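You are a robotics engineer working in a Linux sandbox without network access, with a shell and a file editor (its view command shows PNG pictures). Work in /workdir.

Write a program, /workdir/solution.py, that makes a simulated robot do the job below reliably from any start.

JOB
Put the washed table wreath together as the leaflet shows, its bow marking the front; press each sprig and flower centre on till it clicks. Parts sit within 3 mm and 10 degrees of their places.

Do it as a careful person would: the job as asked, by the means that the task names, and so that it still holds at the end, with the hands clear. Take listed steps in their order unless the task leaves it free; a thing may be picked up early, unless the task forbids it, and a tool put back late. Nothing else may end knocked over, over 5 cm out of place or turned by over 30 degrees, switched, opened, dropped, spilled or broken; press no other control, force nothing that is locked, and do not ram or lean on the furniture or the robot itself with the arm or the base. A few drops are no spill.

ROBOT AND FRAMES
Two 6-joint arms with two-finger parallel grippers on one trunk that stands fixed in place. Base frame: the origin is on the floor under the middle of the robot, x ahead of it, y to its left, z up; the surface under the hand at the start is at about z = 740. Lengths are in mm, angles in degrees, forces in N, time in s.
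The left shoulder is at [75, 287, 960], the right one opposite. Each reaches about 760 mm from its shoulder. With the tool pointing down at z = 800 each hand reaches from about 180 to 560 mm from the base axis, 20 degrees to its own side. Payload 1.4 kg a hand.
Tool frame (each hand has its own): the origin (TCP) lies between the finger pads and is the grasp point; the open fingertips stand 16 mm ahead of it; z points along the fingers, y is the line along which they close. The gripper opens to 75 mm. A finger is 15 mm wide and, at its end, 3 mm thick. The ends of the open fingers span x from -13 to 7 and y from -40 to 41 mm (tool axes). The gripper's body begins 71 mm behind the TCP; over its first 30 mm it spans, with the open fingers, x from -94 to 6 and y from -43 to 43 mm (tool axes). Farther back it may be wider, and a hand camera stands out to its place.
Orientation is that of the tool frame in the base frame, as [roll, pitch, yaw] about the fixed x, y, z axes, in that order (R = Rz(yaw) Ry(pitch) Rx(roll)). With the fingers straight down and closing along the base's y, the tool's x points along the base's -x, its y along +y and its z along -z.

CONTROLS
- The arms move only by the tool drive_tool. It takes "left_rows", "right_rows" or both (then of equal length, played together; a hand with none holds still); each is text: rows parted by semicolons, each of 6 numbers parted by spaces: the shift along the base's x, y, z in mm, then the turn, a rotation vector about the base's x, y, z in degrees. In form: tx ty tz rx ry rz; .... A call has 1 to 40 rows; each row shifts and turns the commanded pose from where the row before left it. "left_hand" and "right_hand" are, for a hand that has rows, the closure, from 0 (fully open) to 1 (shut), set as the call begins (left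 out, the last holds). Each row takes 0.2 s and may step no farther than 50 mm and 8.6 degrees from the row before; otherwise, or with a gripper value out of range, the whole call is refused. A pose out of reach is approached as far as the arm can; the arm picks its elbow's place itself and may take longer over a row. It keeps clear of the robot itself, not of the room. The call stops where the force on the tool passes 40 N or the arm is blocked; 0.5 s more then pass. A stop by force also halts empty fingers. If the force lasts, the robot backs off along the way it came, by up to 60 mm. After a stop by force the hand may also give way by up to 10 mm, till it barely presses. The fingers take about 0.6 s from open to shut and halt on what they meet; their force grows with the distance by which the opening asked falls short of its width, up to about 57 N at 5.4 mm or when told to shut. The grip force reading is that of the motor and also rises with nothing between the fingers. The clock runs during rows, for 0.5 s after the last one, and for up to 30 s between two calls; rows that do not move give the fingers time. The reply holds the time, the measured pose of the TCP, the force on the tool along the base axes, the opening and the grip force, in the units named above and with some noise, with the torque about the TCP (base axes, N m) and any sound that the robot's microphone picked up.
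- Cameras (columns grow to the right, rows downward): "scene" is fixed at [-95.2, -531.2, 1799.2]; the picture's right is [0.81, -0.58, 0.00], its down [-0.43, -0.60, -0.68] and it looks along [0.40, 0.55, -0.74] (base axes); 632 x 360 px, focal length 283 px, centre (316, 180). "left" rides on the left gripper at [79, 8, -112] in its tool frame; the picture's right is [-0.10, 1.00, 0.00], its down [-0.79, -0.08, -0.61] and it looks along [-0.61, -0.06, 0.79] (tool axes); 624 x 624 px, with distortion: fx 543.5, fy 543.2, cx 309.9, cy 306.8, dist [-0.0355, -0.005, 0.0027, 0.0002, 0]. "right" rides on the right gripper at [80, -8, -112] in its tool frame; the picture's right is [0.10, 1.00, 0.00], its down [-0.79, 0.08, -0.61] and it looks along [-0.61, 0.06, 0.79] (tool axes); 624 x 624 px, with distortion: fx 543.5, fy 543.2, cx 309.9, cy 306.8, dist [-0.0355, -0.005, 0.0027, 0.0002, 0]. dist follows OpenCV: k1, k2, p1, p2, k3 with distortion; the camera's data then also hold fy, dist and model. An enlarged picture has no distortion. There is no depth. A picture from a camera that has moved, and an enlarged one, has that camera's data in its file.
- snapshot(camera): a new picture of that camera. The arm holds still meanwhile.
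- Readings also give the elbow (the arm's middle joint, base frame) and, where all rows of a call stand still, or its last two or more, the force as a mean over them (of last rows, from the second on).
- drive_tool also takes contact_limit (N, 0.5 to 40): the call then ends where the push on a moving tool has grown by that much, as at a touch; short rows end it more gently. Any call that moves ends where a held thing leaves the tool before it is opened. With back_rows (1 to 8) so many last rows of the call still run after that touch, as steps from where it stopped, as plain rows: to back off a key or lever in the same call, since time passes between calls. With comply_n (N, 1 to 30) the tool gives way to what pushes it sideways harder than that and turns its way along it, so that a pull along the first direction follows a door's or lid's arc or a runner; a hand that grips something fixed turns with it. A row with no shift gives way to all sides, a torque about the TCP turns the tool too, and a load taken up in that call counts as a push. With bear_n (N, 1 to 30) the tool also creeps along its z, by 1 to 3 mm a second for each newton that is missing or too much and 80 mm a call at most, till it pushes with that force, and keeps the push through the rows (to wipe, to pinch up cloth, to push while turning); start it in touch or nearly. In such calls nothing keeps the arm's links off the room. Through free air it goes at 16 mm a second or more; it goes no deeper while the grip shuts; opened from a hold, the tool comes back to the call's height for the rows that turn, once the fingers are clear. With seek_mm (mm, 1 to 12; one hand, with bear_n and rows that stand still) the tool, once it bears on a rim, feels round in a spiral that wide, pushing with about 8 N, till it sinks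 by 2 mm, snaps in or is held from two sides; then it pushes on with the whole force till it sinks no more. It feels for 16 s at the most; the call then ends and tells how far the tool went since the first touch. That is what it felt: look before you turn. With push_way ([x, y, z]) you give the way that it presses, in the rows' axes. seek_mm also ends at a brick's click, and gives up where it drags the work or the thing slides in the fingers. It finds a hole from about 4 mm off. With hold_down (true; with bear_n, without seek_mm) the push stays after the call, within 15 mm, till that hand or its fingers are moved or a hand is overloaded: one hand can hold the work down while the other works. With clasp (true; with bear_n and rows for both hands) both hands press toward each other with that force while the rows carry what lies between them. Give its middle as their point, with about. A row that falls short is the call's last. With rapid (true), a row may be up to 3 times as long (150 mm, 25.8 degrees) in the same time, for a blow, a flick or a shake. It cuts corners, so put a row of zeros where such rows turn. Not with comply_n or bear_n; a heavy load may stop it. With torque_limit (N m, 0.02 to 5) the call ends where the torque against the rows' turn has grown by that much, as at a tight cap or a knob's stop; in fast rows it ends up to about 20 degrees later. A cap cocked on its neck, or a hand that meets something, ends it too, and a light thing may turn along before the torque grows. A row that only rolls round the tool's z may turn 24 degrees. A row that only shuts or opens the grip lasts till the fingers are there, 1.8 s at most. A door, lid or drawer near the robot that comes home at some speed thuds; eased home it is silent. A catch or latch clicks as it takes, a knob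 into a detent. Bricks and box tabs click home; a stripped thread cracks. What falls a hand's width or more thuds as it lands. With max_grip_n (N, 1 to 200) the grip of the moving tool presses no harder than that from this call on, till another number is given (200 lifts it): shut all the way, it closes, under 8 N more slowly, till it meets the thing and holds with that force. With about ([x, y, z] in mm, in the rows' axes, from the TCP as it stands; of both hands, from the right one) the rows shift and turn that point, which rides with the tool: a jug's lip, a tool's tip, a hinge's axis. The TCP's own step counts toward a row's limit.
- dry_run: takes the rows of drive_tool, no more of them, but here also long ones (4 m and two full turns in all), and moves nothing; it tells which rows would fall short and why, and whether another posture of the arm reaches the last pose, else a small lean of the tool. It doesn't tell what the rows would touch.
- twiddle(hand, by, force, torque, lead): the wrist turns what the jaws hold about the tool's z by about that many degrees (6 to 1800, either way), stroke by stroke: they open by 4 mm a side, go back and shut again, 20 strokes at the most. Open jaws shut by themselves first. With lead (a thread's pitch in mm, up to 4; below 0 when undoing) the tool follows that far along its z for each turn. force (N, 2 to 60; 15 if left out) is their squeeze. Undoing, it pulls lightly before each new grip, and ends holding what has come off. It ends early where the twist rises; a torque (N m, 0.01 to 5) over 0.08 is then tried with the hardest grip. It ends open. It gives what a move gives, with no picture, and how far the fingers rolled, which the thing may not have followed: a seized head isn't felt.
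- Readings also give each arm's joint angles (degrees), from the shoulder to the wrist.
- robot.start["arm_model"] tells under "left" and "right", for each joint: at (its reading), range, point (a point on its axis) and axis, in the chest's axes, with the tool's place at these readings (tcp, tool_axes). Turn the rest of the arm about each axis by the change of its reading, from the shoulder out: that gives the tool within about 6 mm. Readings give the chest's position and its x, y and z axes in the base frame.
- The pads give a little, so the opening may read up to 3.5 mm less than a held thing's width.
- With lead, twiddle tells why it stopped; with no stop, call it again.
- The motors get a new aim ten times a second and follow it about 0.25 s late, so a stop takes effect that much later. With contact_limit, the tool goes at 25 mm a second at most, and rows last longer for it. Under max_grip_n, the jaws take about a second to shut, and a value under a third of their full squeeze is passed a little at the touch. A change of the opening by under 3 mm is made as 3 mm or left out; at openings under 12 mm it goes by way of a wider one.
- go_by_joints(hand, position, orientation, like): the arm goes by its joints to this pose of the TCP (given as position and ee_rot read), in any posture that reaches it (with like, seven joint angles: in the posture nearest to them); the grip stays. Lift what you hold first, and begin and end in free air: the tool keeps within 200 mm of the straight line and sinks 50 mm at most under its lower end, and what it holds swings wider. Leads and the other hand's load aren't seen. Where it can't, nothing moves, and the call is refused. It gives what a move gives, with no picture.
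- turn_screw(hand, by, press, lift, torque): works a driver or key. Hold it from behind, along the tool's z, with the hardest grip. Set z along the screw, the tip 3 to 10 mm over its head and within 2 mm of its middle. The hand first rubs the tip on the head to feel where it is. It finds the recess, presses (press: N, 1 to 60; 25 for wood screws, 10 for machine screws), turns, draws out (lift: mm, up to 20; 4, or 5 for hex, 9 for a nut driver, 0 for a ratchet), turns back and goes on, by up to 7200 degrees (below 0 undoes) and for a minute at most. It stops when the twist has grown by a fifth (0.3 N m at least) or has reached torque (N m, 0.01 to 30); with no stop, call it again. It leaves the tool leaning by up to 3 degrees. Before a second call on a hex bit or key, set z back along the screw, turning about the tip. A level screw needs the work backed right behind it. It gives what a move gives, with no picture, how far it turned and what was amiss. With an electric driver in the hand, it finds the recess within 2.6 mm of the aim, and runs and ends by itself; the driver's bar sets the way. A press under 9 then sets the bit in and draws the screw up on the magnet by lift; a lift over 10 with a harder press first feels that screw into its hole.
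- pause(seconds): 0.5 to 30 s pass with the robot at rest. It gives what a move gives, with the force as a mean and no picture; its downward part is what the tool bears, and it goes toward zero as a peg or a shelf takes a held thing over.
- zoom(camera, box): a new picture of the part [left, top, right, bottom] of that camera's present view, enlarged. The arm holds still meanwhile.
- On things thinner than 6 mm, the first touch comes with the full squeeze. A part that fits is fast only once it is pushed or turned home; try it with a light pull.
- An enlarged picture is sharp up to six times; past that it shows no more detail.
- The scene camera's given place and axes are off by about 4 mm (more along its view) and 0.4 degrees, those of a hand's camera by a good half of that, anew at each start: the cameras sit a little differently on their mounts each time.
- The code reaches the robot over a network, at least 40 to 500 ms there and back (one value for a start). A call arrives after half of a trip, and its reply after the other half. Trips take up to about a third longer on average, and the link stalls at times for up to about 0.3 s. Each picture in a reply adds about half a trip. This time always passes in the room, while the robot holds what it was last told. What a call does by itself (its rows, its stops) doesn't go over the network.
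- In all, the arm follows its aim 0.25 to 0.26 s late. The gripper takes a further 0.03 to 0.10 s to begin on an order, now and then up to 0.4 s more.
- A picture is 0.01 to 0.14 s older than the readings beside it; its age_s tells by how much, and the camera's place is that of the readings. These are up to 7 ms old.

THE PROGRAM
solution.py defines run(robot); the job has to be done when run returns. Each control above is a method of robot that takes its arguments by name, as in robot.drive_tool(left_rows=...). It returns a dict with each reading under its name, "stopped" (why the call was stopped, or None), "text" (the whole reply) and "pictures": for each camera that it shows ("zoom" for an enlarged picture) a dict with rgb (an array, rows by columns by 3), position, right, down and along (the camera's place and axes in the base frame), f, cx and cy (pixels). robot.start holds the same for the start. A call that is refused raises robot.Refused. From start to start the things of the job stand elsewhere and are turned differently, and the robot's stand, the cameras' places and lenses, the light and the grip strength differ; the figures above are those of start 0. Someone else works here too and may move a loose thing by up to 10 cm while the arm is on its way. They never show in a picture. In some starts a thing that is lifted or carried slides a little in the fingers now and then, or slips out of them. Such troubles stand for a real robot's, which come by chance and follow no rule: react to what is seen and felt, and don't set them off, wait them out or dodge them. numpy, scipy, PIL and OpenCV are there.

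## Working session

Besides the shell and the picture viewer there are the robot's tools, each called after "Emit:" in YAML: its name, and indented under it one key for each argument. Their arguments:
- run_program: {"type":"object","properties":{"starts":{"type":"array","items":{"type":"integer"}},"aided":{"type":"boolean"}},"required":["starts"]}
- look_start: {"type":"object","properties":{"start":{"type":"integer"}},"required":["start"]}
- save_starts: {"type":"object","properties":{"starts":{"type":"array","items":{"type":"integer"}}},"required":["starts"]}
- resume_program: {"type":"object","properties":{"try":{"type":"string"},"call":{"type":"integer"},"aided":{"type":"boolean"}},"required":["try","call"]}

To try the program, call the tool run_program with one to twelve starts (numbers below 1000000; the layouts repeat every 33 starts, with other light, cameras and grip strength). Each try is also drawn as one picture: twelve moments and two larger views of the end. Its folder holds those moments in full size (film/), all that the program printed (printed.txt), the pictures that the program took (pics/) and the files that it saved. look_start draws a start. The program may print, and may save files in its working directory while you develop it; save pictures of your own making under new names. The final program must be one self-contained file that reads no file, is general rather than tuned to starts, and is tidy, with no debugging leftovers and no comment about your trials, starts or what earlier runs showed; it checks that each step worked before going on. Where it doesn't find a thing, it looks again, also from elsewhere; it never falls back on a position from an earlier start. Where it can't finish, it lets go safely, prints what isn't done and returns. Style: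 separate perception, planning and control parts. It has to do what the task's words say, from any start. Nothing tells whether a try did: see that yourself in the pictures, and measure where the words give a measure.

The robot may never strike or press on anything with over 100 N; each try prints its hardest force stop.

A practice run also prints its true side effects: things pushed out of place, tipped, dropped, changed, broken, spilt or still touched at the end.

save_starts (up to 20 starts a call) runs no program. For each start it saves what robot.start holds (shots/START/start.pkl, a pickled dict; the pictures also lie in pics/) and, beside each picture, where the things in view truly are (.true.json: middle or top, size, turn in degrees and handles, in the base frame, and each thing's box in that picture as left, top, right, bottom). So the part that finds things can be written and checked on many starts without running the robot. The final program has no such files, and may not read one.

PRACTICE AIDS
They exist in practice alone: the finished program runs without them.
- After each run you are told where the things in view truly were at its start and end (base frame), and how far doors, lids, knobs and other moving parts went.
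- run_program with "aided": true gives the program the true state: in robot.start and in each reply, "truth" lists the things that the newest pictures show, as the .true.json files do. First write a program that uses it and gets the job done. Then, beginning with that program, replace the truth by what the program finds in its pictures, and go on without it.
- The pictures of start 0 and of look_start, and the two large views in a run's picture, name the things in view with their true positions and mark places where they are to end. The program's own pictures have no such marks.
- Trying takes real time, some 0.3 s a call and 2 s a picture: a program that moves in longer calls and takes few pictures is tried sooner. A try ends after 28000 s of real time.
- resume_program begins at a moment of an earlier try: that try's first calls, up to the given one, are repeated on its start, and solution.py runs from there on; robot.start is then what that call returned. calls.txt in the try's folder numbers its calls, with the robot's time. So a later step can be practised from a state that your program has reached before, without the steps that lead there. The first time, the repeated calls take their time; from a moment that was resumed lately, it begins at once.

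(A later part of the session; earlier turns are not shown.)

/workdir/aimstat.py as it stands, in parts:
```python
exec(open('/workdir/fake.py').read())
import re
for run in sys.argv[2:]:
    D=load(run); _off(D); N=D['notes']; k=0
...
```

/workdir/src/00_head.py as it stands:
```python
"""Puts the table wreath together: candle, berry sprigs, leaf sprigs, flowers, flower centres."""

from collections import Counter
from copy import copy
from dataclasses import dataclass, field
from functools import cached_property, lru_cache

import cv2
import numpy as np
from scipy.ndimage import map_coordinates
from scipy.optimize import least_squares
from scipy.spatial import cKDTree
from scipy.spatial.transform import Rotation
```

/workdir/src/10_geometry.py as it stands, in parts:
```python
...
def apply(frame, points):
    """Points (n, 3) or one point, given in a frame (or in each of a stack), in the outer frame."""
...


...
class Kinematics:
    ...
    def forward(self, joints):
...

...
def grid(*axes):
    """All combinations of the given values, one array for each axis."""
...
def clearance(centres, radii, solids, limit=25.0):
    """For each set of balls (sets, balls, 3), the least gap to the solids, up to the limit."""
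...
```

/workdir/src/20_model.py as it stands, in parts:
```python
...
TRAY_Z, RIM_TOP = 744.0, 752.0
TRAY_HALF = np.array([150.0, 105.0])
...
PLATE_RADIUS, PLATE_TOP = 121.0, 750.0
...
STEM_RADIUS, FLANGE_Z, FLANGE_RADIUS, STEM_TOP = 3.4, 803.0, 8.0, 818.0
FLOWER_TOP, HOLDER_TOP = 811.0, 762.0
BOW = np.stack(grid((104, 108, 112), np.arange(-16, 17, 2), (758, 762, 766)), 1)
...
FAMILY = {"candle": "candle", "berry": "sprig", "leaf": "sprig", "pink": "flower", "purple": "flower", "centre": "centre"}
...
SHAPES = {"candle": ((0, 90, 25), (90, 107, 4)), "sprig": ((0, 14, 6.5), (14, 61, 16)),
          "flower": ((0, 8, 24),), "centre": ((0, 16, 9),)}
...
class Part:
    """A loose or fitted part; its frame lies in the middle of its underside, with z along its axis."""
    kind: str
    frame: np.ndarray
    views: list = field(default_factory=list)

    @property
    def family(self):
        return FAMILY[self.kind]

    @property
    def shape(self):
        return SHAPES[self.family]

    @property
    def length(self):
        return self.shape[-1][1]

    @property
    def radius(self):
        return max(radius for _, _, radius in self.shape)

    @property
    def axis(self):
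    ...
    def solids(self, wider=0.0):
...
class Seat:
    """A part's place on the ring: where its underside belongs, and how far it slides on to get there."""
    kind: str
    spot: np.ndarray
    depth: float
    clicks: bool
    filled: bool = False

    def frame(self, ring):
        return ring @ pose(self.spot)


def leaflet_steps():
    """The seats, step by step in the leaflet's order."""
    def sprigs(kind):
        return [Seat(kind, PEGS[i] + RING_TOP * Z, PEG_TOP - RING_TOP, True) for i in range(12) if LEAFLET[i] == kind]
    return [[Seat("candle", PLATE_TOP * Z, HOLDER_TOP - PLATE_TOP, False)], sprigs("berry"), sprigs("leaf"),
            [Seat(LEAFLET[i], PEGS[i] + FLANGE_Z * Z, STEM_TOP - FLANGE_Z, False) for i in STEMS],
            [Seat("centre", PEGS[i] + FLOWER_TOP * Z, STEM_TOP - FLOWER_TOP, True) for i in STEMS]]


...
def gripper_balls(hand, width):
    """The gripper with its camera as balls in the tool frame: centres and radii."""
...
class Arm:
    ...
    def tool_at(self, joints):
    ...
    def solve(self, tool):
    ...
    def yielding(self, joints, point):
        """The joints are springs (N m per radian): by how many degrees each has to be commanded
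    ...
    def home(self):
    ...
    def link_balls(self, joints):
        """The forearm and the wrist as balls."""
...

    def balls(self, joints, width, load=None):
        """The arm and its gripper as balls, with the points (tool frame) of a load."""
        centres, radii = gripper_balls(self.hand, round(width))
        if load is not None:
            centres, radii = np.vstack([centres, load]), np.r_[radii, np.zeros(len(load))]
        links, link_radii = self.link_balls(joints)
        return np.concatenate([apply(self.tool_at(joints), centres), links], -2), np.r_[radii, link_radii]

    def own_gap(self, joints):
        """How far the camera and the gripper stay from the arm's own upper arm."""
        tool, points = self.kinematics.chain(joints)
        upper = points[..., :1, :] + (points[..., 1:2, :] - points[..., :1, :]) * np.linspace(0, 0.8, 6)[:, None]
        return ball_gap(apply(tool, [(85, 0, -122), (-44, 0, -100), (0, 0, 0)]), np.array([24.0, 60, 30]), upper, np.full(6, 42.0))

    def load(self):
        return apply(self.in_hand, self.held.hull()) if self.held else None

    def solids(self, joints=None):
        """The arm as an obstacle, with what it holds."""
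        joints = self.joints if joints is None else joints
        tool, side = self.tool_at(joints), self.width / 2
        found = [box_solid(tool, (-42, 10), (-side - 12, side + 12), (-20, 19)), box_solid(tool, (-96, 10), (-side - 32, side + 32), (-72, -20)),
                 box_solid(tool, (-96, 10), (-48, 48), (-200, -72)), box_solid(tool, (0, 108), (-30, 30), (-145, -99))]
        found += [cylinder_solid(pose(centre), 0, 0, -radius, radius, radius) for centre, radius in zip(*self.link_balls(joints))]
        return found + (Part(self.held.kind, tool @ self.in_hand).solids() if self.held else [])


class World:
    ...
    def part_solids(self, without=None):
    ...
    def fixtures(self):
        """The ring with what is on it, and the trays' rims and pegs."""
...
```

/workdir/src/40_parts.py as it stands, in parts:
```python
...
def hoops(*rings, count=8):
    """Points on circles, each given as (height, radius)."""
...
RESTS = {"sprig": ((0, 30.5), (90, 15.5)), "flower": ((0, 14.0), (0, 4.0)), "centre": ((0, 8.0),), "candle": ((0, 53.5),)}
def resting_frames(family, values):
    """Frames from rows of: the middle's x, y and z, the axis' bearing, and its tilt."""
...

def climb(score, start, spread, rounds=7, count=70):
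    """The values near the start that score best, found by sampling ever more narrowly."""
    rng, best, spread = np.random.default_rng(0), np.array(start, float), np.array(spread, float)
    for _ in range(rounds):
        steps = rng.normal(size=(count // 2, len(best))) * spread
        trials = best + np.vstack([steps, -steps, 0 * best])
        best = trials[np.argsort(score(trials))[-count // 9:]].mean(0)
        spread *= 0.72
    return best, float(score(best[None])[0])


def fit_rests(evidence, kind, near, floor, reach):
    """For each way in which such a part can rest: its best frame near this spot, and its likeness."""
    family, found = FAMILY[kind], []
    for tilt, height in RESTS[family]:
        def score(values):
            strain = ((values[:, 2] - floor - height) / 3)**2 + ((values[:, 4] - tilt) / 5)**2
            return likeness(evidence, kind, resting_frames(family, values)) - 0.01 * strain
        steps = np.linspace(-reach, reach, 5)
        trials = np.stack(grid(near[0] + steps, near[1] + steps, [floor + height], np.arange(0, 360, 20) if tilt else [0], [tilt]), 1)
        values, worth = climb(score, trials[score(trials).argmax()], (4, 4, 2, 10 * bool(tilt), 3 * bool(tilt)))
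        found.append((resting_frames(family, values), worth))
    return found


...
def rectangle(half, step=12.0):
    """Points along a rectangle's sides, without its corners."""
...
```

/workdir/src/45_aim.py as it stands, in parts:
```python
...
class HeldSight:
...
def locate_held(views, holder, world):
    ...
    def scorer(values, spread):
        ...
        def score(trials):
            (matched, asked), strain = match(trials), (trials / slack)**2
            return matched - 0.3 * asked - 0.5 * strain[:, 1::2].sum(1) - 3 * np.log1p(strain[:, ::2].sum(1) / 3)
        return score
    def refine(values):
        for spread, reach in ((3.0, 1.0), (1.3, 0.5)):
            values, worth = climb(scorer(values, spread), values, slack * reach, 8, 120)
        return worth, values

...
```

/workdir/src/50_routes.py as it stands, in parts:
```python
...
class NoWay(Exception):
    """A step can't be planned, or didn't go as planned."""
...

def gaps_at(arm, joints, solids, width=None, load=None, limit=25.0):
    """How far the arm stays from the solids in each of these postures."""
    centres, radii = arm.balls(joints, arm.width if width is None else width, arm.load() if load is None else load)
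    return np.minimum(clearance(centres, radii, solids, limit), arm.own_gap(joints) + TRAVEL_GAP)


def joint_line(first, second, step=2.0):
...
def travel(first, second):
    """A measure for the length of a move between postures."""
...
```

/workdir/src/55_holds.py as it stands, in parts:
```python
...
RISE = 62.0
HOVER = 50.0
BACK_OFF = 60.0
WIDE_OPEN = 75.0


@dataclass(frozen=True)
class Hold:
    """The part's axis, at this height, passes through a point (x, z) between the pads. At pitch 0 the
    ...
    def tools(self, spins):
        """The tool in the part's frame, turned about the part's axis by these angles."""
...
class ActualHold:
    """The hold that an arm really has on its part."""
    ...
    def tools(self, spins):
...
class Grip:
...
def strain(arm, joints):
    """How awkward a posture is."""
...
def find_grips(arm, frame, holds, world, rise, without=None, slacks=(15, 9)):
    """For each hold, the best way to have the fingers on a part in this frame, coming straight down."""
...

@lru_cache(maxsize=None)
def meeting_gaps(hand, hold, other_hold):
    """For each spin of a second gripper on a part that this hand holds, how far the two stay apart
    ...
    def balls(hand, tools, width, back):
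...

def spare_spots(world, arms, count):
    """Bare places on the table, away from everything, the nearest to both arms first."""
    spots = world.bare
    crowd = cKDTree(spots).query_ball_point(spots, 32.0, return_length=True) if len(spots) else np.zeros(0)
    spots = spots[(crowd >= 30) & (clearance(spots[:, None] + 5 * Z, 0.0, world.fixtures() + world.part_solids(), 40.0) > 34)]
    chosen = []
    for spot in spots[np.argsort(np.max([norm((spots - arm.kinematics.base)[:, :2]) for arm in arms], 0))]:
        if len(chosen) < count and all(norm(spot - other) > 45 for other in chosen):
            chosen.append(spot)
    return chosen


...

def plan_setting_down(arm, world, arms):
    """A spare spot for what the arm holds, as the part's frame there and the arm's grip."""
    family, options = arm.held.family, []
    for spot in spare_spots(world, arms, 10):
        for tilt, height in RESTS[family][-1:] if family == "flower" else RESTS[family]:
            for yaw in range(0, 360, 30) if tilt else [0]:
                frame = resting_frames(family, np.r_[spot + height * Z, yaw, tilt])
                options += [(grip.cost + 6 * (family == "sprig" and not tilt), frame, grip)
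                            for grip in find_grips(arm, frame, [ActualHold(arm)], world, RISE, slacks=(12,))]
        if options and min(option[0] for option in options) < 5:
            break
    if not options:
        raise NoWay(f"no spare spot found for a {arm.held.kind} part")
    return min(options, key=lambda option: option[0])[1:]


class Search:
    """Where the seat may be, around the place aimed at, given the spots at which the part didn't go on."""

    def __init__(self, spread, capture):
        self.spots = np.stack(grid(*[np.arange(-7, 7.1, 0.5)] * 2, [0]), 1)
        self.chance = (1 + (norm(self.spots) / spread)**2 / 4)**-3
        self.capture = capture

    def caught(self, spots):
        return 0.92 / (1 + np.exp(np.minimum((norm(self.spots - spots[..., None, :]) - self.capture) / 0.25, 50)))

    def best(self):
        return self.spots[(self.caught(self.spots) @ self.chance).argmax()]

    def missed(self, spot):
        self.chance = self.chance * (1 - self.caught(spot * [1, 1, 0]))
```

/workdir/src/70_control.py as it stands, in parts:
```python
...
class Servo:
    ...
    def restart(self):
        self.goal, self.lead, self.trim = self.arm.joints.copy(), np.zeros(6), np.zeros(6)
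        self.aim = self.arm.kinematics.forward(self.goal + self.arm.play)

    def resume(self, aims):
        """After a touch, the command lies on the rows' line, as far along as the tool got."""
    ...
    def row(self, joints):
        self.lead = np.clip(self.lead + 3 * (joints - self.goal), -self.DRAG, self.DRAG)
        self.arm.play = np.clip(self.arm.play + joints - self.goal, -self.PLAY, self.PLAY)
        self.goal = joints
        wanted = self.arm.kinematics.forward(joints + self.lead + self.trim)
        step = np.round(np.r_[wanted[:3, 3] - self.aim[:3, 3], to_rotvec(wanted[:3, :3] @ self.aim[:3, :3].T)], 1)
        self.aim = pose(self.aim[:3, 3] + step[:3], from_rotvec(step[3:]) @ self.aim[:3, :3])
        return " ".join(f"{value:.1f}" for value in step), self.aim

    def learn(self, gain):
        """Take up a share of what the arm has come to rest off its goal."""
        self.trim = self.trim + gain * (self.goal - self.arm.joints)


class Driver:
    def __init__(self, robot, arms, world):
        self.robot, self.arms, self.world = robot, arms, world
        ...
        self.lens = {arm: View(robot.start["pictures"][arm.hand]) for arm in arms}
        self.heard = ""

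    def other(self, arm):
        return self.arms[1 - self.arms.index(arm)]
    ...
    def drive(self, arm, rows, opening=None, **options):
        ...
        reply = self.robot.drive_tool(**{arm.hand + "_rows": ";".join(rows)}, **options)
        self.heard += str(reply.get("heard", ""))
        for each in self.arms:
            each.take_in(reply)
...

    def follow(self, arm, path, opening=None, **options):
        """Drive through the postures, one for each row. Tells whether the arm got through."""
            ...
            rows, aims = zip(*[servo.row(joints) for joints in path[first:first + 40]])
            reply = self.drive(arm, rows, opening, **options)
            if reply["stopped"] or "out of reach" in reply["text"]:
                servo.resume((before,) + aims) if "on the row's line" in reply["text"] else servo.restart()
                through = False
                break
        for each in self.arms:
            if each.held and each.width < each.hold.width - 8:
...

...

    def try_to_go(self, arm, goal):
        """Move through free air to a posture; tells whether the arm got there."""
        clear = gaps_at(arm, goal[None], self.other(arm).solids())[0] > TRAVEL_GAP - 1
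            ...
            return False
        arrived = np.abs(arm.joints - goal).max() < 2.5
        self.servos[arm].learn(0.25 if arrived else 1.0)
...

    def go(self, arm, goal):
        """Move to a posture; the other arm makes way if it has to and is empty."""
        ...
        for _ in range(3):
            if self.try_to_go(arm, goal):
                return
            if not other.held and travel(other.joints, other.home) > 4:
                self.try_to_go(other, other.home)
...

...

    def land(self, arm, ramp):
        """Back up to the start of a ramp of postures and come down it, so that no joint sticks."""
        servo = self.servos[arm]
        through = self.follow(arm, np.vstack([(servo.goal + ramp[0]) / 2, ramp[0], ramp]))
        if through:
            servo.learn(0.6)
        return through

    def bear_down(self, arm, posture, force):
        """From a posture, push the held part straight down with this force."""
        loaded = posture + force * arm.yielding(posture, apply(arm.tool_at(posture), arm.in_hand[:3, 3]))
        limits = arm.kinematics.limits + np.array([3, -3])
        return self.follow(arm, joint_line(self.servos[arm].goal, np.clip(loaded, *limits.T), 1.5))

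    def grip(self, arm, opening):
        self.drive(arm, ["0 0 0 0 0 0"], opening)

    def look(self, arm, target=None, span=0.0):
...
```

```bash
cd /workdir && python3 - <<'E'
s=open('src/45_aim.py').read()
s=s.replace("return matched - 0.3 * asked - 0.5 * strain[:, 1::2].sum(1) - 3 * np.log1p(strain[:, ::2].sum(1) / 3)","return matched - 0.3 * asked - 0.25 * strain[:, 1] - 1.6 * np.log1p(np.delete(strain, 1, 1).sum(1) / 3)")
s=s.replace("""        for spread, reach in ((3.0, 1.0), (1.3, 0.5)):
            values, worth = climb(scorer(values, spread), values, slack * reach, 8, 120)
""","""        for spread, reach in ((3.0, 1.3), (1.3, 0.7)):
            values, worth = climb(scorer(values, spread), values, slack * reach, 9, 120, lean=True)
""")
open('src/45_aim.py','w').write(s)
s=open('src/40_parts.py').read()
a=s.index('def climb'); b=s.index('def fit_rests')
s=s[:a]+'''def climb(score, start, spread, rounds=7, count=70, lean=False):
    """The values near the start that score best, found by sampling ever more narrowly, or else along the ridge that shows."""
    rng, best, spread = np.random.default_rng(0), np.array(start, float), np.diag(np.array(spread, float))
    for _ in range(rounds):
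        steps = rng.normal(size=(count // 2, len(best))) @ spread
        trials = best + np.vstack([steps, -steps, 0 * best])
        good = trials[np.argsort(score(trials))[-count // 9:]]
        spread = np.linalg.cholesky(0.3 * spread.T @ spread + 0.7 * (good - best).T @ (good - best) / len(good)).T if lean else 0.72 * spread
        best = good.mean(0)
    return best, float(score(best[None])[0])


'''+s[b:]
open('src/40_parts.py','w').write(s)
E
python3 /tmp/heldstat.py; python3 /tmp/heldstat.py 1 | awk 'NR<=8{print} NR>8{n++; if(n<30)print} END{print n}'
```

```text
take_aim candle 8 worth [0.73, 0.8, 0.85] med|e| [1.5 0.5 0.8 0.4] -> [0.5 0.5 0.5 0.2] 90% [ 4.   1.  10.5  0.9] -> [1.  1.  1.  0.5] 1.5s
take_aim berry 31 worth [0.43, 0.47, 0.5] med|e| [1.  0.4 1.7 1.3] -> [0.5 0.4 0.5 0.8] 90% [3.9 1.3 3.8 3.8] -> [1.4 1.4 1.5 2.2] 0.7s
take_aim leaf 18 worth [0.49, 0.57, 0.62] med|e| [2.  0.9 1.1 1. ] -> [0.9 0.5 0.5 1. ] 90% [5.9 3.1 2.3 5.2] -> [2.4 2.2 0.8 2. ] 0.7s
take_aim pink 8 worth [0.57, 0.59, 0.65] med|e| [1.4 0.7 0.9 3. ] -> [0.8 0.6 0.3 1.6] 90% [ 1.9  0.9  3.7 10.3] -> [2.8 0.7 1.  3.1] 0.4s
take_aim purple 8 worth [0.52, 0.56, 0.64] med|e| [1.4 0.4 1.2 0.4] -> [0.6 0.3 0.6 0.3] 90% [4.6 1.6 8.1 2.2] -> [1.6 1.5 1.6 0.5] 0.4s
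take_aim centre 12 worth [0.49, 0.57, 0.69] med|e| [0.9 0.5 1.6 0.5] -> [1.2 0.5 1.  0.6] 90% [ 3.   1.4  7.5 11.8] -> [ 1.5  1.1  1.5 10. ] 0.3s
hand_over berry 29 worth [0.37, 0.47, 0.58] med|e| [2.1 1.  1.  1.2] -> [1.2 0.8 1.6 1.3] 90% [4.1 2.2 2.9 2.9] -> [3.1 2.  4.2 2.9] 0.5s
hand_over leaf 21 worth [0.48, 0.54, 0.6] med|e| [1.5 1.3 1.5 1.4] -> [1.1 1.4 2.2 2. ] 90% [2.9 2.4 3.5 2.4] -> [1.9 2.8 3.9 3.4] 0.5s
33 675 take_aim leaf 2 0.49 [10.5 -0.7 -2.5 -9.9] [ 3.5 -0.1 -0.3 -7.8]
34 139 hand_over berry 2 0.57 [ 2.1 -2.3 -0.6  2.2] [-2.9 -2.   4.1  5.6]
34 165 hand_over berry 2 0.60 [ 3.1 -2.2 -1.   2.9] [-2.9 -2.1  5.   3. ]
34 203 hand_over berry 2 0.58 [-1.9 -1.5  0.7 -0.1] [-3.4 -1.8  4.4  1.5]
34 409 hand_over leaf 2 0.70 [ 1.2  0.6  5.1 -0.7] [ 4.4  0.2 -0.3  6.3]
34 421 hand_over leaf 2 0.65 [-0.8 -2.7  3.5  2.4] [-0.4 -2.2  6.   2.5]
35 351 hand_over leaf 2 0.59 [-2.4  2.7  3.2 -1.8] [-1.8  2.8  4.3 -1. ]
35 447 hand_over leaf 2 0.69 [1.9 2.2 1.4 0.2] [1.9 2.8 0.5 5.2]
36 214 take_aim berry 3 0.48 [ 0.4 -0.3 -3.8 -8.9] [ 2.6  0.2 -1.7 -6.9]
37 809 take_aim centre 2 0.70 [ -3.1   1.3   8.  -11. ] [ 1.1  1.1  0.4 -8.7]
37 891 take_aim centre 3 0.73 [ -3.5   1.4   8.4 -11.9] [  1.4   1.1   1.  -10.1]
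37 905 take_aim centre 2 0.57 [  2.7  -0.1   0.9 -12. ] [  1.1   0.4   1.3 -11.3]
39 118 hand_over berry 2 0.43 [-5.8  1.2  6.4  2.1] [-4.9  0.9  6.3  2. ]
39 168 hand_over berry 2 0.58 [-3.3  2.8 -1.7 -1.6] [-3.6  3.1  2.3  0.4]
take_aim candle 8 worth [0.73, 0.8, 0.85] med|e| [1.5 0.5 0.8 0.4] -> [0.5 0.4 0.5 0.3] 90% [ 4.   1.  10.5  0.9] -> [0.9 1.1 1.1 0.5] 1.6s
take_aim berry 31 worth [0.43, 0.46, 0.52] med|e| [1.  0.4 1.7 1.3] -> [1.3 0.9 0.9 2.1] 90% [3.9 1.3 3.8 3.8] -> [13.5  2.  16.7  7. ] 0.7s
take_aim leaf 18 worth [0.49, 0.54, 0.61] med|e| [2.  0.9 1.1 1. ] -> [1.1 0.6 1.  1.8] 90% [5.9 3.1 2.3 5.2] -> [3.  2.9 2.4 6.9] 0.7s
take_aim pink 8 worth [0.58, 0.58, 0.65] med|e| [1.4 0.7 0.9 3. ] -> [0.9 0.5 0.7 1. ] 90% [ 1.9  0.9  3.7 10.3] -> [2.7 0.7 0.9 1.9] 0.4s
take_aim purple 8 worth [0.57, 0.57, 0.65] med|e| [1.4 0.4 1.2 0.4] -> [1.1 0.5 0.4 1.3] 90% [4.6 1.6 8.1 2.2] -> [2.3 1.5 3.  2.8] 0.4s
take_aim centre 12 worth [0.5, 0.51, 0.63] med|e| [0.9 0.5 1.6 0.5] -> [1.2 0.6 0.9 9.9] 90% [ 3.   1.4  7.5 11.8] -> [ 1.8  1.3  2.1 17.4] 0.3s
hand_over berry 29 worth [0.28, 0.48, 0.59] med|e| [2.1 1.  1.  1.2] -> [2.2 1.1 3.1 5.3] 90% [4.1 2.2 2.9 2.9] -> [ 6.1  2.3  5.7 15.5] 0.5s
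hand_over leaf 21 worth [0.5, 0.53, 0.62] med|e| [1.5 1.3 1.5 1.4] -> [1.9 1.1 2.8 7.3] 90% [2.9 2.4 3.5 2.4] -> [ 5.7  3.   5.8 12.7] 0.5s
33 121 take_aim berry 3 0.51 [-1.6 -0.8 -0.8 -1.8] [-16.3  -1.  -16.7   2. ]
33 161 take_aim berry 2 0.55 [-0.2  0.3  0.7 -3.2] [-0.3 -3.2  1.3  7. ]
33 108 hand_over berry 2 0.54 [-4.1  1.   3.4  0.9] [ 1.3  1.   3.4 10.1]
33 151 hand_over berry 2 0.54 [ 1.9 -1.7 -0.2  0.9] [ 0.8 -1.7  6.6  1.8]
33 190 hand_over berry 2 0.61 [ 2.1 -1.2 -2.7  2.1] [  0.5  -1.1   3.6 -15.9]
33 360 hand_over leaf 2 0.57 [ 2.1  2.4 -2.2 -0.8] [-1.5  2.9  3.1 -4.7]
33 475 hand_over leaf 2 0.58 [-0.5  1.4  2.8  0.6] [-4.5  2.4 -0.9 -6.3]
33 487 hand_over leaf 2 0.61 [-0.1  2.4  0.7 -0.1] [-0.7  3.3  1.4 -6.2]
33 634 hand_over leaf 2 0.53 [ 1.2  2.1 -1.7 -2. ] [ 2.6  2.2  3.6 -9.6]
34 139 hand_over berry 2 0.58 [ 2.1 -2.3 -0.6  2.2] [-4.9 -2.2  5.1 -4.8]
34 165 hand_over berry 2 0.59 [ 3.1 -2.2 -1.   2.9] [ -0.8  -2.1   3.1 -11.5]
34 203 hand_over berry 2 0.60 [-1.9 -1.5  0.7 -0.1] [-2.2 -1.2  5.2 -9.1]
34 332 hand_over leaf 2 0.64 [-1.6 -1.7  0.4  1.8] [  0.9  -2.1   4.3 -12.7]
34 409 hand_over leaf 2 0.68 [ 1.2  0.6  5.1 -0.7] [ 4.4  0.2 -0.6  7.3]
34 421 hand_over leaf 2 0.70 [-0.8 -2.7  3.5  2.4] [-1.8 -1.8  7.2  9.5]
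35 117 take_aim berry 2 0.46 [-1.  -0.3 -0.3 -0.7] [-13.5  -2.  -21.4   4.7]
35 364 take_aim leaf 3 0.67 [-1.4  0.1  1.6 -0.3] [-3.7  0.3  2.5  8. ]
35 851 take_aim centre 2 0.70 [ 1.   0.8 -0.4 -0.2] [-1.3  0.5 -1.9 14.3]
35 200 hand_over berry 2 0.61 [ 0.3  1.  -2.3  0.6] [  4.4   0.4   3.1 -17.6]
35 247 hand_over berry 2 0.59 [ 1.1  0.5 -0.2  3.3] [ 5.7  1.5 -2.6 -6.7]
35 298 hand_over leaf 2 0.67 [-1.5  0.4  0.1 -0.4] [-3.6 -0.1  2.8 -3.2]
35 351 hand_over leaf 2 0.60 [-2.4  2.7  3.2 -1.8] [-1.6  3.   4.4 -0.2]
35 447 hand_over leaf 2 0.72 [1.9 2.2 1.4 0.2] [1.9 2.  1.3 7.5]
35 459 hand_over leaf 2 0.71 [-1.4  0.1  2.8  1.6] [-0.  -0.5  5.8 16.9]
36 137 take_aim berry 2 0.51 [-0.1  0.4 -0.1 -0.8] [ 3.2  0.4 -7.7  3.4]
36 266 take_aim berry 2 0.50 [-2.5  0.3 -1.2  0.2] [ 1.7  0.5 -2.2  6.1]
36 374 take_aim berry 2 0.53 [-4.1  0.6 -1.9  0.3] [-24.    1.1 -18.4   3.6]
36 192 hand_over berry 2 0.28 [ 1.3 -0.3 -0.3 -0.1] [  1.3  -0.8  14.8 -15.3]
36 202 hand_over berry 2 0.61 [ 1.  -0.2 -0.7 -0.5] [-3.3 -0.3  3.3 -3.6]
64
```

```bash
cd /workdir && python3 - <<'E'
import re
def sub(path, old, new, count=1):
    s=open(path).read(); assert old in s,(path,old[:60]); open(path,'w').write(s.replace(old,new,count))
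def cut(path, a, b, new):
    s=open(path).read(); i=s.index(a); j=s.index(b,i) if b else len(s); open(path,'w').write(s[:i]+new+s[j:])
# ---- model
M='src/20_model.py'
sub(M,"FLOWER_TOP, HOLDER_TOP = 811.0, 762.0","FLOWER_HUB, HOLDER_TOP = 809.0, 762.0")
sub(M,"PEGS[i] + FLOWER_TOP * Z, STEM_TOP - FLOWER_TOP, True","PEGS[i] + FLOWER_HUB * Z, STEM_TOP - FLOWER_HUB, True")
sub(M,"""    clicks: bool
    filled: bool = False
""","""    clicks: bool
    filled: bool = False
    clicked: bool = False

    @property
    def done(self):
        return self.filled and self.clicked == self.clicks
""")
cut(M,"    def balls(self, joints, width, load=None):","    def own_gap",'''    def balls(self, joints, width, loaded=False):
        """The arm and its gripper as balls; if loaded, with what it holds and the room that this takes if it slides down."""
        tool, (centres, radii), links = self.tool_at(joints), gripper_balls(self.hand, round(width)), self.link_balls(joints)
        groups = [(apply(tool, centres), radii), links]
        if loaded and self.held:
            load = apply(tool @ self.in_hand, self.held.hull())
            groups += [(load - share * self.held.length * Z, np.zeros(load.shape[-2])) for share in (0, 0.28)]
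        return np.concatenate([centres for centres, _ in groups], -2), np.concatenate([radii for _, radii in groups])

''')
cut(M,"    def load(self):","    def solids(self, joints=None)","")
R='src/50_routes.py'
sub(R,"def gaps_at(arm, joints, solids, width=None, load=None, limit=25.0):","def gaps_at(arm, joints, solids, width=None, limit=25.0):")
sub(R,"arm.width if width is None else width, arm.load() if load is None else load)","arm.width if width is None else width, loaded=True)")
# ---- holds
H='src/55_holds.py'
sub(H,'''@dataclass
class Grip:''','''# How the shut fingertips stand over a part's top, to press it home.
OVER_TOP = 4.0
PRESSES = {family: [Hold(0, SHAPES[family][-1][1] + OVER_TOP, pitch, (np.sign(pitch) * 6.0, 16.0)) for pitch in (-10, 10, 18, 26, 35)]
           for family in ("sprig", "centre")}


@dataclass
class Grip:''')
sub(H,'''@lru_cache(maxsize=None)
def meeting_gaps''','''def plan_presses(seat, arms, world):
    """Ways to press on the part on this seat, the best first: near at hand, and with little twist on the joints."""
    frame = seat.frame(world.ring)
    grips = [grip for arm in arms for grip in find_grips(arm, frame, PRESSES[FAMILY[seat.kind]], world, PRESS_RISE, slacks=(0,))]
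    for grip in grips:
        joints = grip.arm.solve(frame @ grip.hold.tools(grip.spin))
        grip.cost += (np.abs(grip.arm.yielding(joints, frame[:3, 3])).max() / 0.2)**2 + travel(grip.arm.joints, joints) / 12
    return sorted(grips, key=lambda grip: grip.cost)


@lru_cache(maxsize=None)
def meeting_gaps''')
sub(H,"BACK_OFF = 60.0\n","PRESS_RISE = 28.0\nBACK_OFF = 60.0\n")
cut(H,"def spare_spots","    chosen = []",'''def spare_spots(world, arms, count):
    """Free places in the trays and on the bare table between them and the ring, the nearest to both arms first."""
    edges = [apply(tray, rectangle(TRAY_HALF)) for tray in world.trays] + [apply(world.ring, hoops((0, PLATE_RADIUS), count=16))]
    hull = cv2.convexHull(np.vstack(edges)[:, :2].astype(np.float32))
    spots = world.bare[np.array([cv2.pointPolygonTest(hull, spot[:2], True) > 12 for spot in world.bare], bool)]
    spots = spots[cKDTree(world.bare).query_ball_point(spots, 32.0, return_length=True) >= 28]
    inner = np.stack(grid(np.arange(-108, 109, 12), np.arange(-63, 64, 9), [TRAY_Z]), 1)
    spots = np.vstack([spots] + [apply(tray, inner) for tray in world.trays])
    spots = spots[clearance(spots[:, None] + 5 * Z, 0.0, world.fixtures() + world.part_solids(), 40.0) > 34]
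''')
cut(H,"def plan_setting_down","class Search",'''def plan_setting_down(arm, world, arms):
    """A spare spot for what the arm holds, as the part's frame there and the arm's grip.
    If the fingers reach below the part, it is let go a little above the spot."""
    family, options = arm.held.family, []
    for spot in spare_spots(world, [arm] + arms, 12):
        for tilt, height in RESTS[family][-1:] if family == "flower" else RESTS[family]:
            for yaw, lift in zip(*grid(range(0, 360, 45) if tilt else [0], (0, 5, 12))):
                frame = resting_frames(family, np.r_[spot + (height + lift) * Z, yaw, tilt])
                options += [(grip.cost + lift + 12 * (family == "sprig" and not tilt), frame, grip)
                            for grip in find_grips(arm, frame, [ActualHold(arm)], world, RISE, slacks=(12,))]
        if options and min(option[0] for option in options) < 8:
            break
    if not options:
        raise NoWay(f"no spare spot found for a {arm.held.kind} part")
    return min(options, key=lambda option: option[0])[1:]


''')
sub(H,"spare_spots(world, [arm] + arms, 12)","spare_spots(world, [arm], 12)")
sub(H,"def plan_setting_down(arm, world, arms):","def plan_setting_down(arm, world):")
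sub(H,"the nearest to both arms first","the nearest to these arms first")
# ---- control
C='src/70_control.py'
sub(C,"self.goal, self.lead, self.trim = self.arm.joints.copy(), np.zeros(6), np.zeros(6)","self.goal, self.lead = self.arm.joints.copy(), np.zeros(6)")
sub(C,"forward(joints + self.lead + self.trim)","forward(joints + self.lead)")
cut(C,"    def learn(self, gain):","class Driver",'''    @property
    def error(self):
        return np.abs(self.goal - self.arm.joints).max()

    def learn(self, gain):
        """The arm has come to rest in free air: the command is taken to be off by a share of what the arm is."""
        self.aim = self.arm.kinematics.forward(self.goal + self.lead + gain * (self.arm.joints - self.goal))


''')
sub(C,"""        self.heard = ""

""","""        self.clicked = False

""")
sub(C,'''        self.heard += str(reply.get("heard", ""))
''','''        for sound in re.findall("snap|pop", str(reply.get("heard", ""))):
            self.clicked = sound == "snap"
''')
sub('src/00_head.py',"from collections","import re\nfrom collections")
sub(C,"""            reply = self.drive(arm, rows, opening, **options)
""","""            try:
                reply = self.drive(arm, rows, opening, **options)
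            except self.robot.Refused as refusal:
                servo.resume((before, before))
                raise NoWay(f"a move was refused: {refusal}") from refusal
""")
cut(C,"        arrived = np.abs(arm.joints - goal).max() < 2.5","    def go(self",'''        servo = self.servos[arm]
        servo.learn(np.clip(servo.error / 1.6, 0.3, 0.9))
        return servo.error < within

''')
sub(C,'''    def try_to_go(self, arm, goal):
        """Move through free air to a posture; tells whether the arm got there."""''','''    def try_to_go(self, arm, goal, within=6.0):
        """Move through free air to a posture; tells whether the arm got within so many degrees of it."""''')
sub(C,"            if self.try_to_go(arm, goal):\n                return\n            if not other.held and travel(other.joints, other.home) > 4:","            if self.try_to_go(arm, goal, 2.0):\n                return\n            if not other.held and travel(other.joints, other.home) > 4 and travel(arm.joints, goal) > 6:")
cut(C,"    def land(self, arm, ramp):","    def grip(self",'''    def land(self, arm, ramp):
        """Back up to the start of a ramp of postures and come down it, so that no joint sticks.
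        Tells whether nothing was in the way."""
        servo = self.servos[arm]
        free = self.follow(arm, np.vstack([(servo.goal + ramp[0]) / 2, ramp[0], ramp])) and servo.error < 2.0
        if free:
            servo.learn(0.6)
        return free

    def bear_down(self, arm, posture, point, force):
        """From a posture, push straight down at a point with this force. Tells whether the arm got through."""
        lean = force * arm.yielding(posture, point)
        loaded = posture + lean * min(1.0, 12.5 / max(np.abs(lean).max(), 1.0))
        limits = arm.kinematics.limits + np.array([3, -3])
        return self.follow(arm, joint_line(self.servos[arm].goal, np.clip(loaded, *limits.T), 1.5))

''')
E
grep -n "FLOWER_TOP\|\.load()\|heard" src/*.py; grep -h "ERRAND" runs/018*/notes.txt | grep STAGE | cut -c1-120
```

```text
src/70_control.py:62:        for sound in re.findall("snap|pop", str(reply.get("heard", ""))):
src/80_job.py:232:            home = "snap" in driver.heard if seat.clicks else abs(above) < 3
src/80_job.py:244:            self.driver.heard = ""
ERRAND 656 t1525 pink [ 604.7 -310.1  758.4] up r h3p20 c3 o63 [] r c4 STAGE
ERRAND 563 t1216 purple [ 594.6 -205.7  757.6] up r h3p20 c3 o63 [] r c4 STAGE
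ERRAND 572 t1240 purple [ 597.2 -197.3  751.6] up r h3p30 c4 o63 [] r c4 STAGE
ERRAND 775 t1688 centre [ 660.5 -343.8  747.9] up r h6p38 c2 o33 [] r c3 STAGE
```

```bash
cd /workdir && for k in centre "p[iu]" candle "berry|leaf"; do echo "== $k"; awk -v k="$k" '/^ERRAND/{on=($4~k)} on&&/^   press/{print}' runs/018*/notes.txt | sed -E 's/ +/ /g; s/\[ ?[-0-9.]+ +[-0-9.]+ +/[/g' | cut -c7-75 | head -22 | paste - - ; done
```

```text
== centre
 584 False [1.2]f2 [-0.3]f12 [-1.6]f22 [-2. ]f24 [-3.8]f27 [-7.2]f30 	 861 True [0.8]f0 [-2.5]f8 [-5.4]f20* [-0.6]f-6
 803 False [-1.8]f2 [-3.9]f10 [-5.8]f19 [-6.4]f22 [1.4]f-1	 817 False [-0.1]f1 [-6.4]f8 [0.7]f-3
 830 False [0.5]f0 [-5.6]f8 [-7.1]f17 [0.8]f-1	 843 False [-1.8]f0 [-6.4]f6 [-0.7]f-4
 870 False [-1.3]f1 [-10.2]f6 [-7.1]f-4	 900 False [-0.5]f2 [-2.6]f10 [-4.5]f18 [-5.3]f22 [-6.2]f27 [0.1]f-2
 920 False [2. ]f1 [-1.5]f10 [-3.6]f18 [-4.7]f23 [-5.6]f27 [-6.6]f31 	 645 False [1.5]f3 [-0.3]f11 [-1.8]f21 [-4. ]f26 [-9.4]f28 [2.2]f-0
 660 False [0.1]f2 [-1.6]f10 [-3.4]f22 [-5.1]f25 [-10.7]f29 [0.6]f-1	 712 True [1. ]f2 [-2.3]f10 [-4.7]f20* [-0.6]f-4
 740 True [-0.6]f-1 [-2.9]f11 [-4.9]f20* [-0.5]f-2	 771 True [-0.8]f2 [-3.2]f12 [-2.2]f1* [-1.5]f-2
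 816 False [0.3]f0 [-2.6]f9 [-5.8]f20 [-8.2]f23 [0.7]f0	 828 False [-1.1]f3 [-3.7]f12 [-6.7]f19 [-0.3]f-2
 842 False [-1. ]f1 [-4. ]f10 [-7. ]f21 [-0.3]f-0	 856 False [-0.6]f1 [-3.9]f10 [-7.1]f19 [-0.5]f-2
 889 True [0.4]f2 [-3.1]f10 [-7.2]f18* [-0.9]f-3	
== p[iu]
 469 True [-0.7]f2 [-1.9]f5 [2.1]f-1	 496 True [0.8]f1 [-1.8]f6 [1.7]f-0
 523 True [-1.7]f2 [-2.3]f5 [0. ]f-2	 553 True [-1.7]f1 [-2.4]f6 [-0.6]f-2
 533 True [3.5]f3 [2.1]f9 [4.4]f1	 561 False [11.5]f8 [10.1]f9 [8.8]f14 [13.2]f0
 574 False [10.4]f7 [9.4]f9 [7.9]f13 [12.8]f0	 587 False [9.3]f5 [7.9]f10 [6.3]f12 [10.4]f1
 608 True [0.1]f3 [-1.1]f7 [1.5]f-2	 637 False [8.1]f1 [-5.6]f5 [-7.1]f7 [-0.3]f-2
 652 True [0.4]f2 [-0.8]f6 [2.6]f-1	 713 False [1.4]f2 [-3.4]f5 [-5.2]f10 [-1. ]f-2
 727 False [3.1]f1 [-4.6]f6 [-5.5]f9 [-0.7]f-2	 742 False [3.1]f3 [-5.4]f4 [-6.6]f9 [-2.5]f-3
 757 False [4.4]f4 [-4.6]f4 [-6. ]f10 [-1.2]f-3	 803 False [5.8]f5 [3.8]f6 [-4.8]f11 [-0.7]f-1
 818 False [9. ]f4 [7.2]f10 [5.9]f12 [9.5]f1	 832 True [5.2]f4 [3.6]f7 [-2.1]f10 [1.8]f-3
 591 True [-0.2]f3 [-1.2]f5 [1.1]f-2	 620 False [-1. ]f1 [-3.1]f4 [-4. ]f8 [-1.1]f-1
 644 True [-0.8]f2 [-2. ]f6 [-0. ]f-2	 672 False [11. ]f9 [10.3]f13 [9.8]f15 [12.1]f4
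== candle
 90 True [-0. ]f2 [-1.9]f4 [1.5]f-2	 93 True [0.3]f1 [-1.7]f4 [1.2]f-2
 88 True [-0.2]f1 [-1.5]f5 [1.1]f-1	 92 True [0.4]f2 [-0.6]f4 [1.4]f-3
 91 True [0.5]f2 [-1.6]f3 [0.7]f-4	 91 True [0.4]f0 [-0.8]f6 [1.5]f-1
 92 True [0.7]f1 [-1.1]f5 [1.5]f-3	
== berry|leaf
 133 True [1.3]f3 [-2.7]f11 [-1.6]f2* [-0.7]f-0	 168 True [0.8]f3 [-1.5]f11* [-0.4]f-3
 212 True [0.3]f2 [-1.8]f11 [-4.]f20* [-0.7]f-3	 266 True [0.5]f2 [-4.7]f9* [0.1]f-3
 294 True [1.5]f4 [-0.3]f10 [-3.3]f20* [0.8]f-3	 328 True [1.1]f2 [-2.4]f10 [-6.8]f18* [0.4]f-4
 390 False [7.6]f6 [5. ]f12 [3. ]f22 [2.2]f24 [1.3]f29 [-2.5]f33 [6.9	 413 False [7.1]f6 [4.8]f14 [2.2]f23 [1. ]f26 [-3.3]f30 [-4.1]f32 [7.
 429 False [6.3]f6 [3.9]f13 [2.1]f22 [0.1]f26 [-3.8]f29 [-4.7]f33 [6.	 560 False [2.1]f2 [-1.4]f10 [-3.1]f19 [-4. ]f23 [-5.9]f26 [-12.5]f29
 575 False [2. ]f2 [-3.2]f9 [-5. ]f18 [-5.7]f21 [-7.7]f26 [1.3]f0	 590 False [1.7]f2 [-3.5]f8 [-5. ]f19 [-5.9]f22 [-7.5]f26 [1.3]f-0
 658 False [3.5]f4 [1.7]f13 [-0.1]f21 [-0.7]f25 [-1.4]f29 [-4.6]f33 [	 688 False [7.5]f7 [5.5]f14 [3.3]f22 [2.2]f26 [-0.6]f29 [-3.1]f34 [7.
 122 True [0.8]f3 [-0.3]f11 [-2.6]f21* [0.8]f-3	 185 True [0.7]f4 [-1.1]f12 [-4.1]f19* [0. ]f1
 222 True [0.1]f1 [-1.8]f10 [-4.4]f19* [-0.8]f-2	 260 True [0.4]f2 [-2.7]f10 [-8.3]f20* [0. ]f-3
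 314 True [0.2]f1 [-1.8]f11 [-4.8]f19* [-0.5]f-3	 353 True [0.1]f0 [-3.2]f11 [-7.3]f18* [-0.8]f-4
 391 True [0.2]f2 [-4.2]f9 [-3.3]f3* [-2.5]f-4	 443 True [0.6]f2 [-2.5]f11 [-6.3]f20* [-0.5]f0
```

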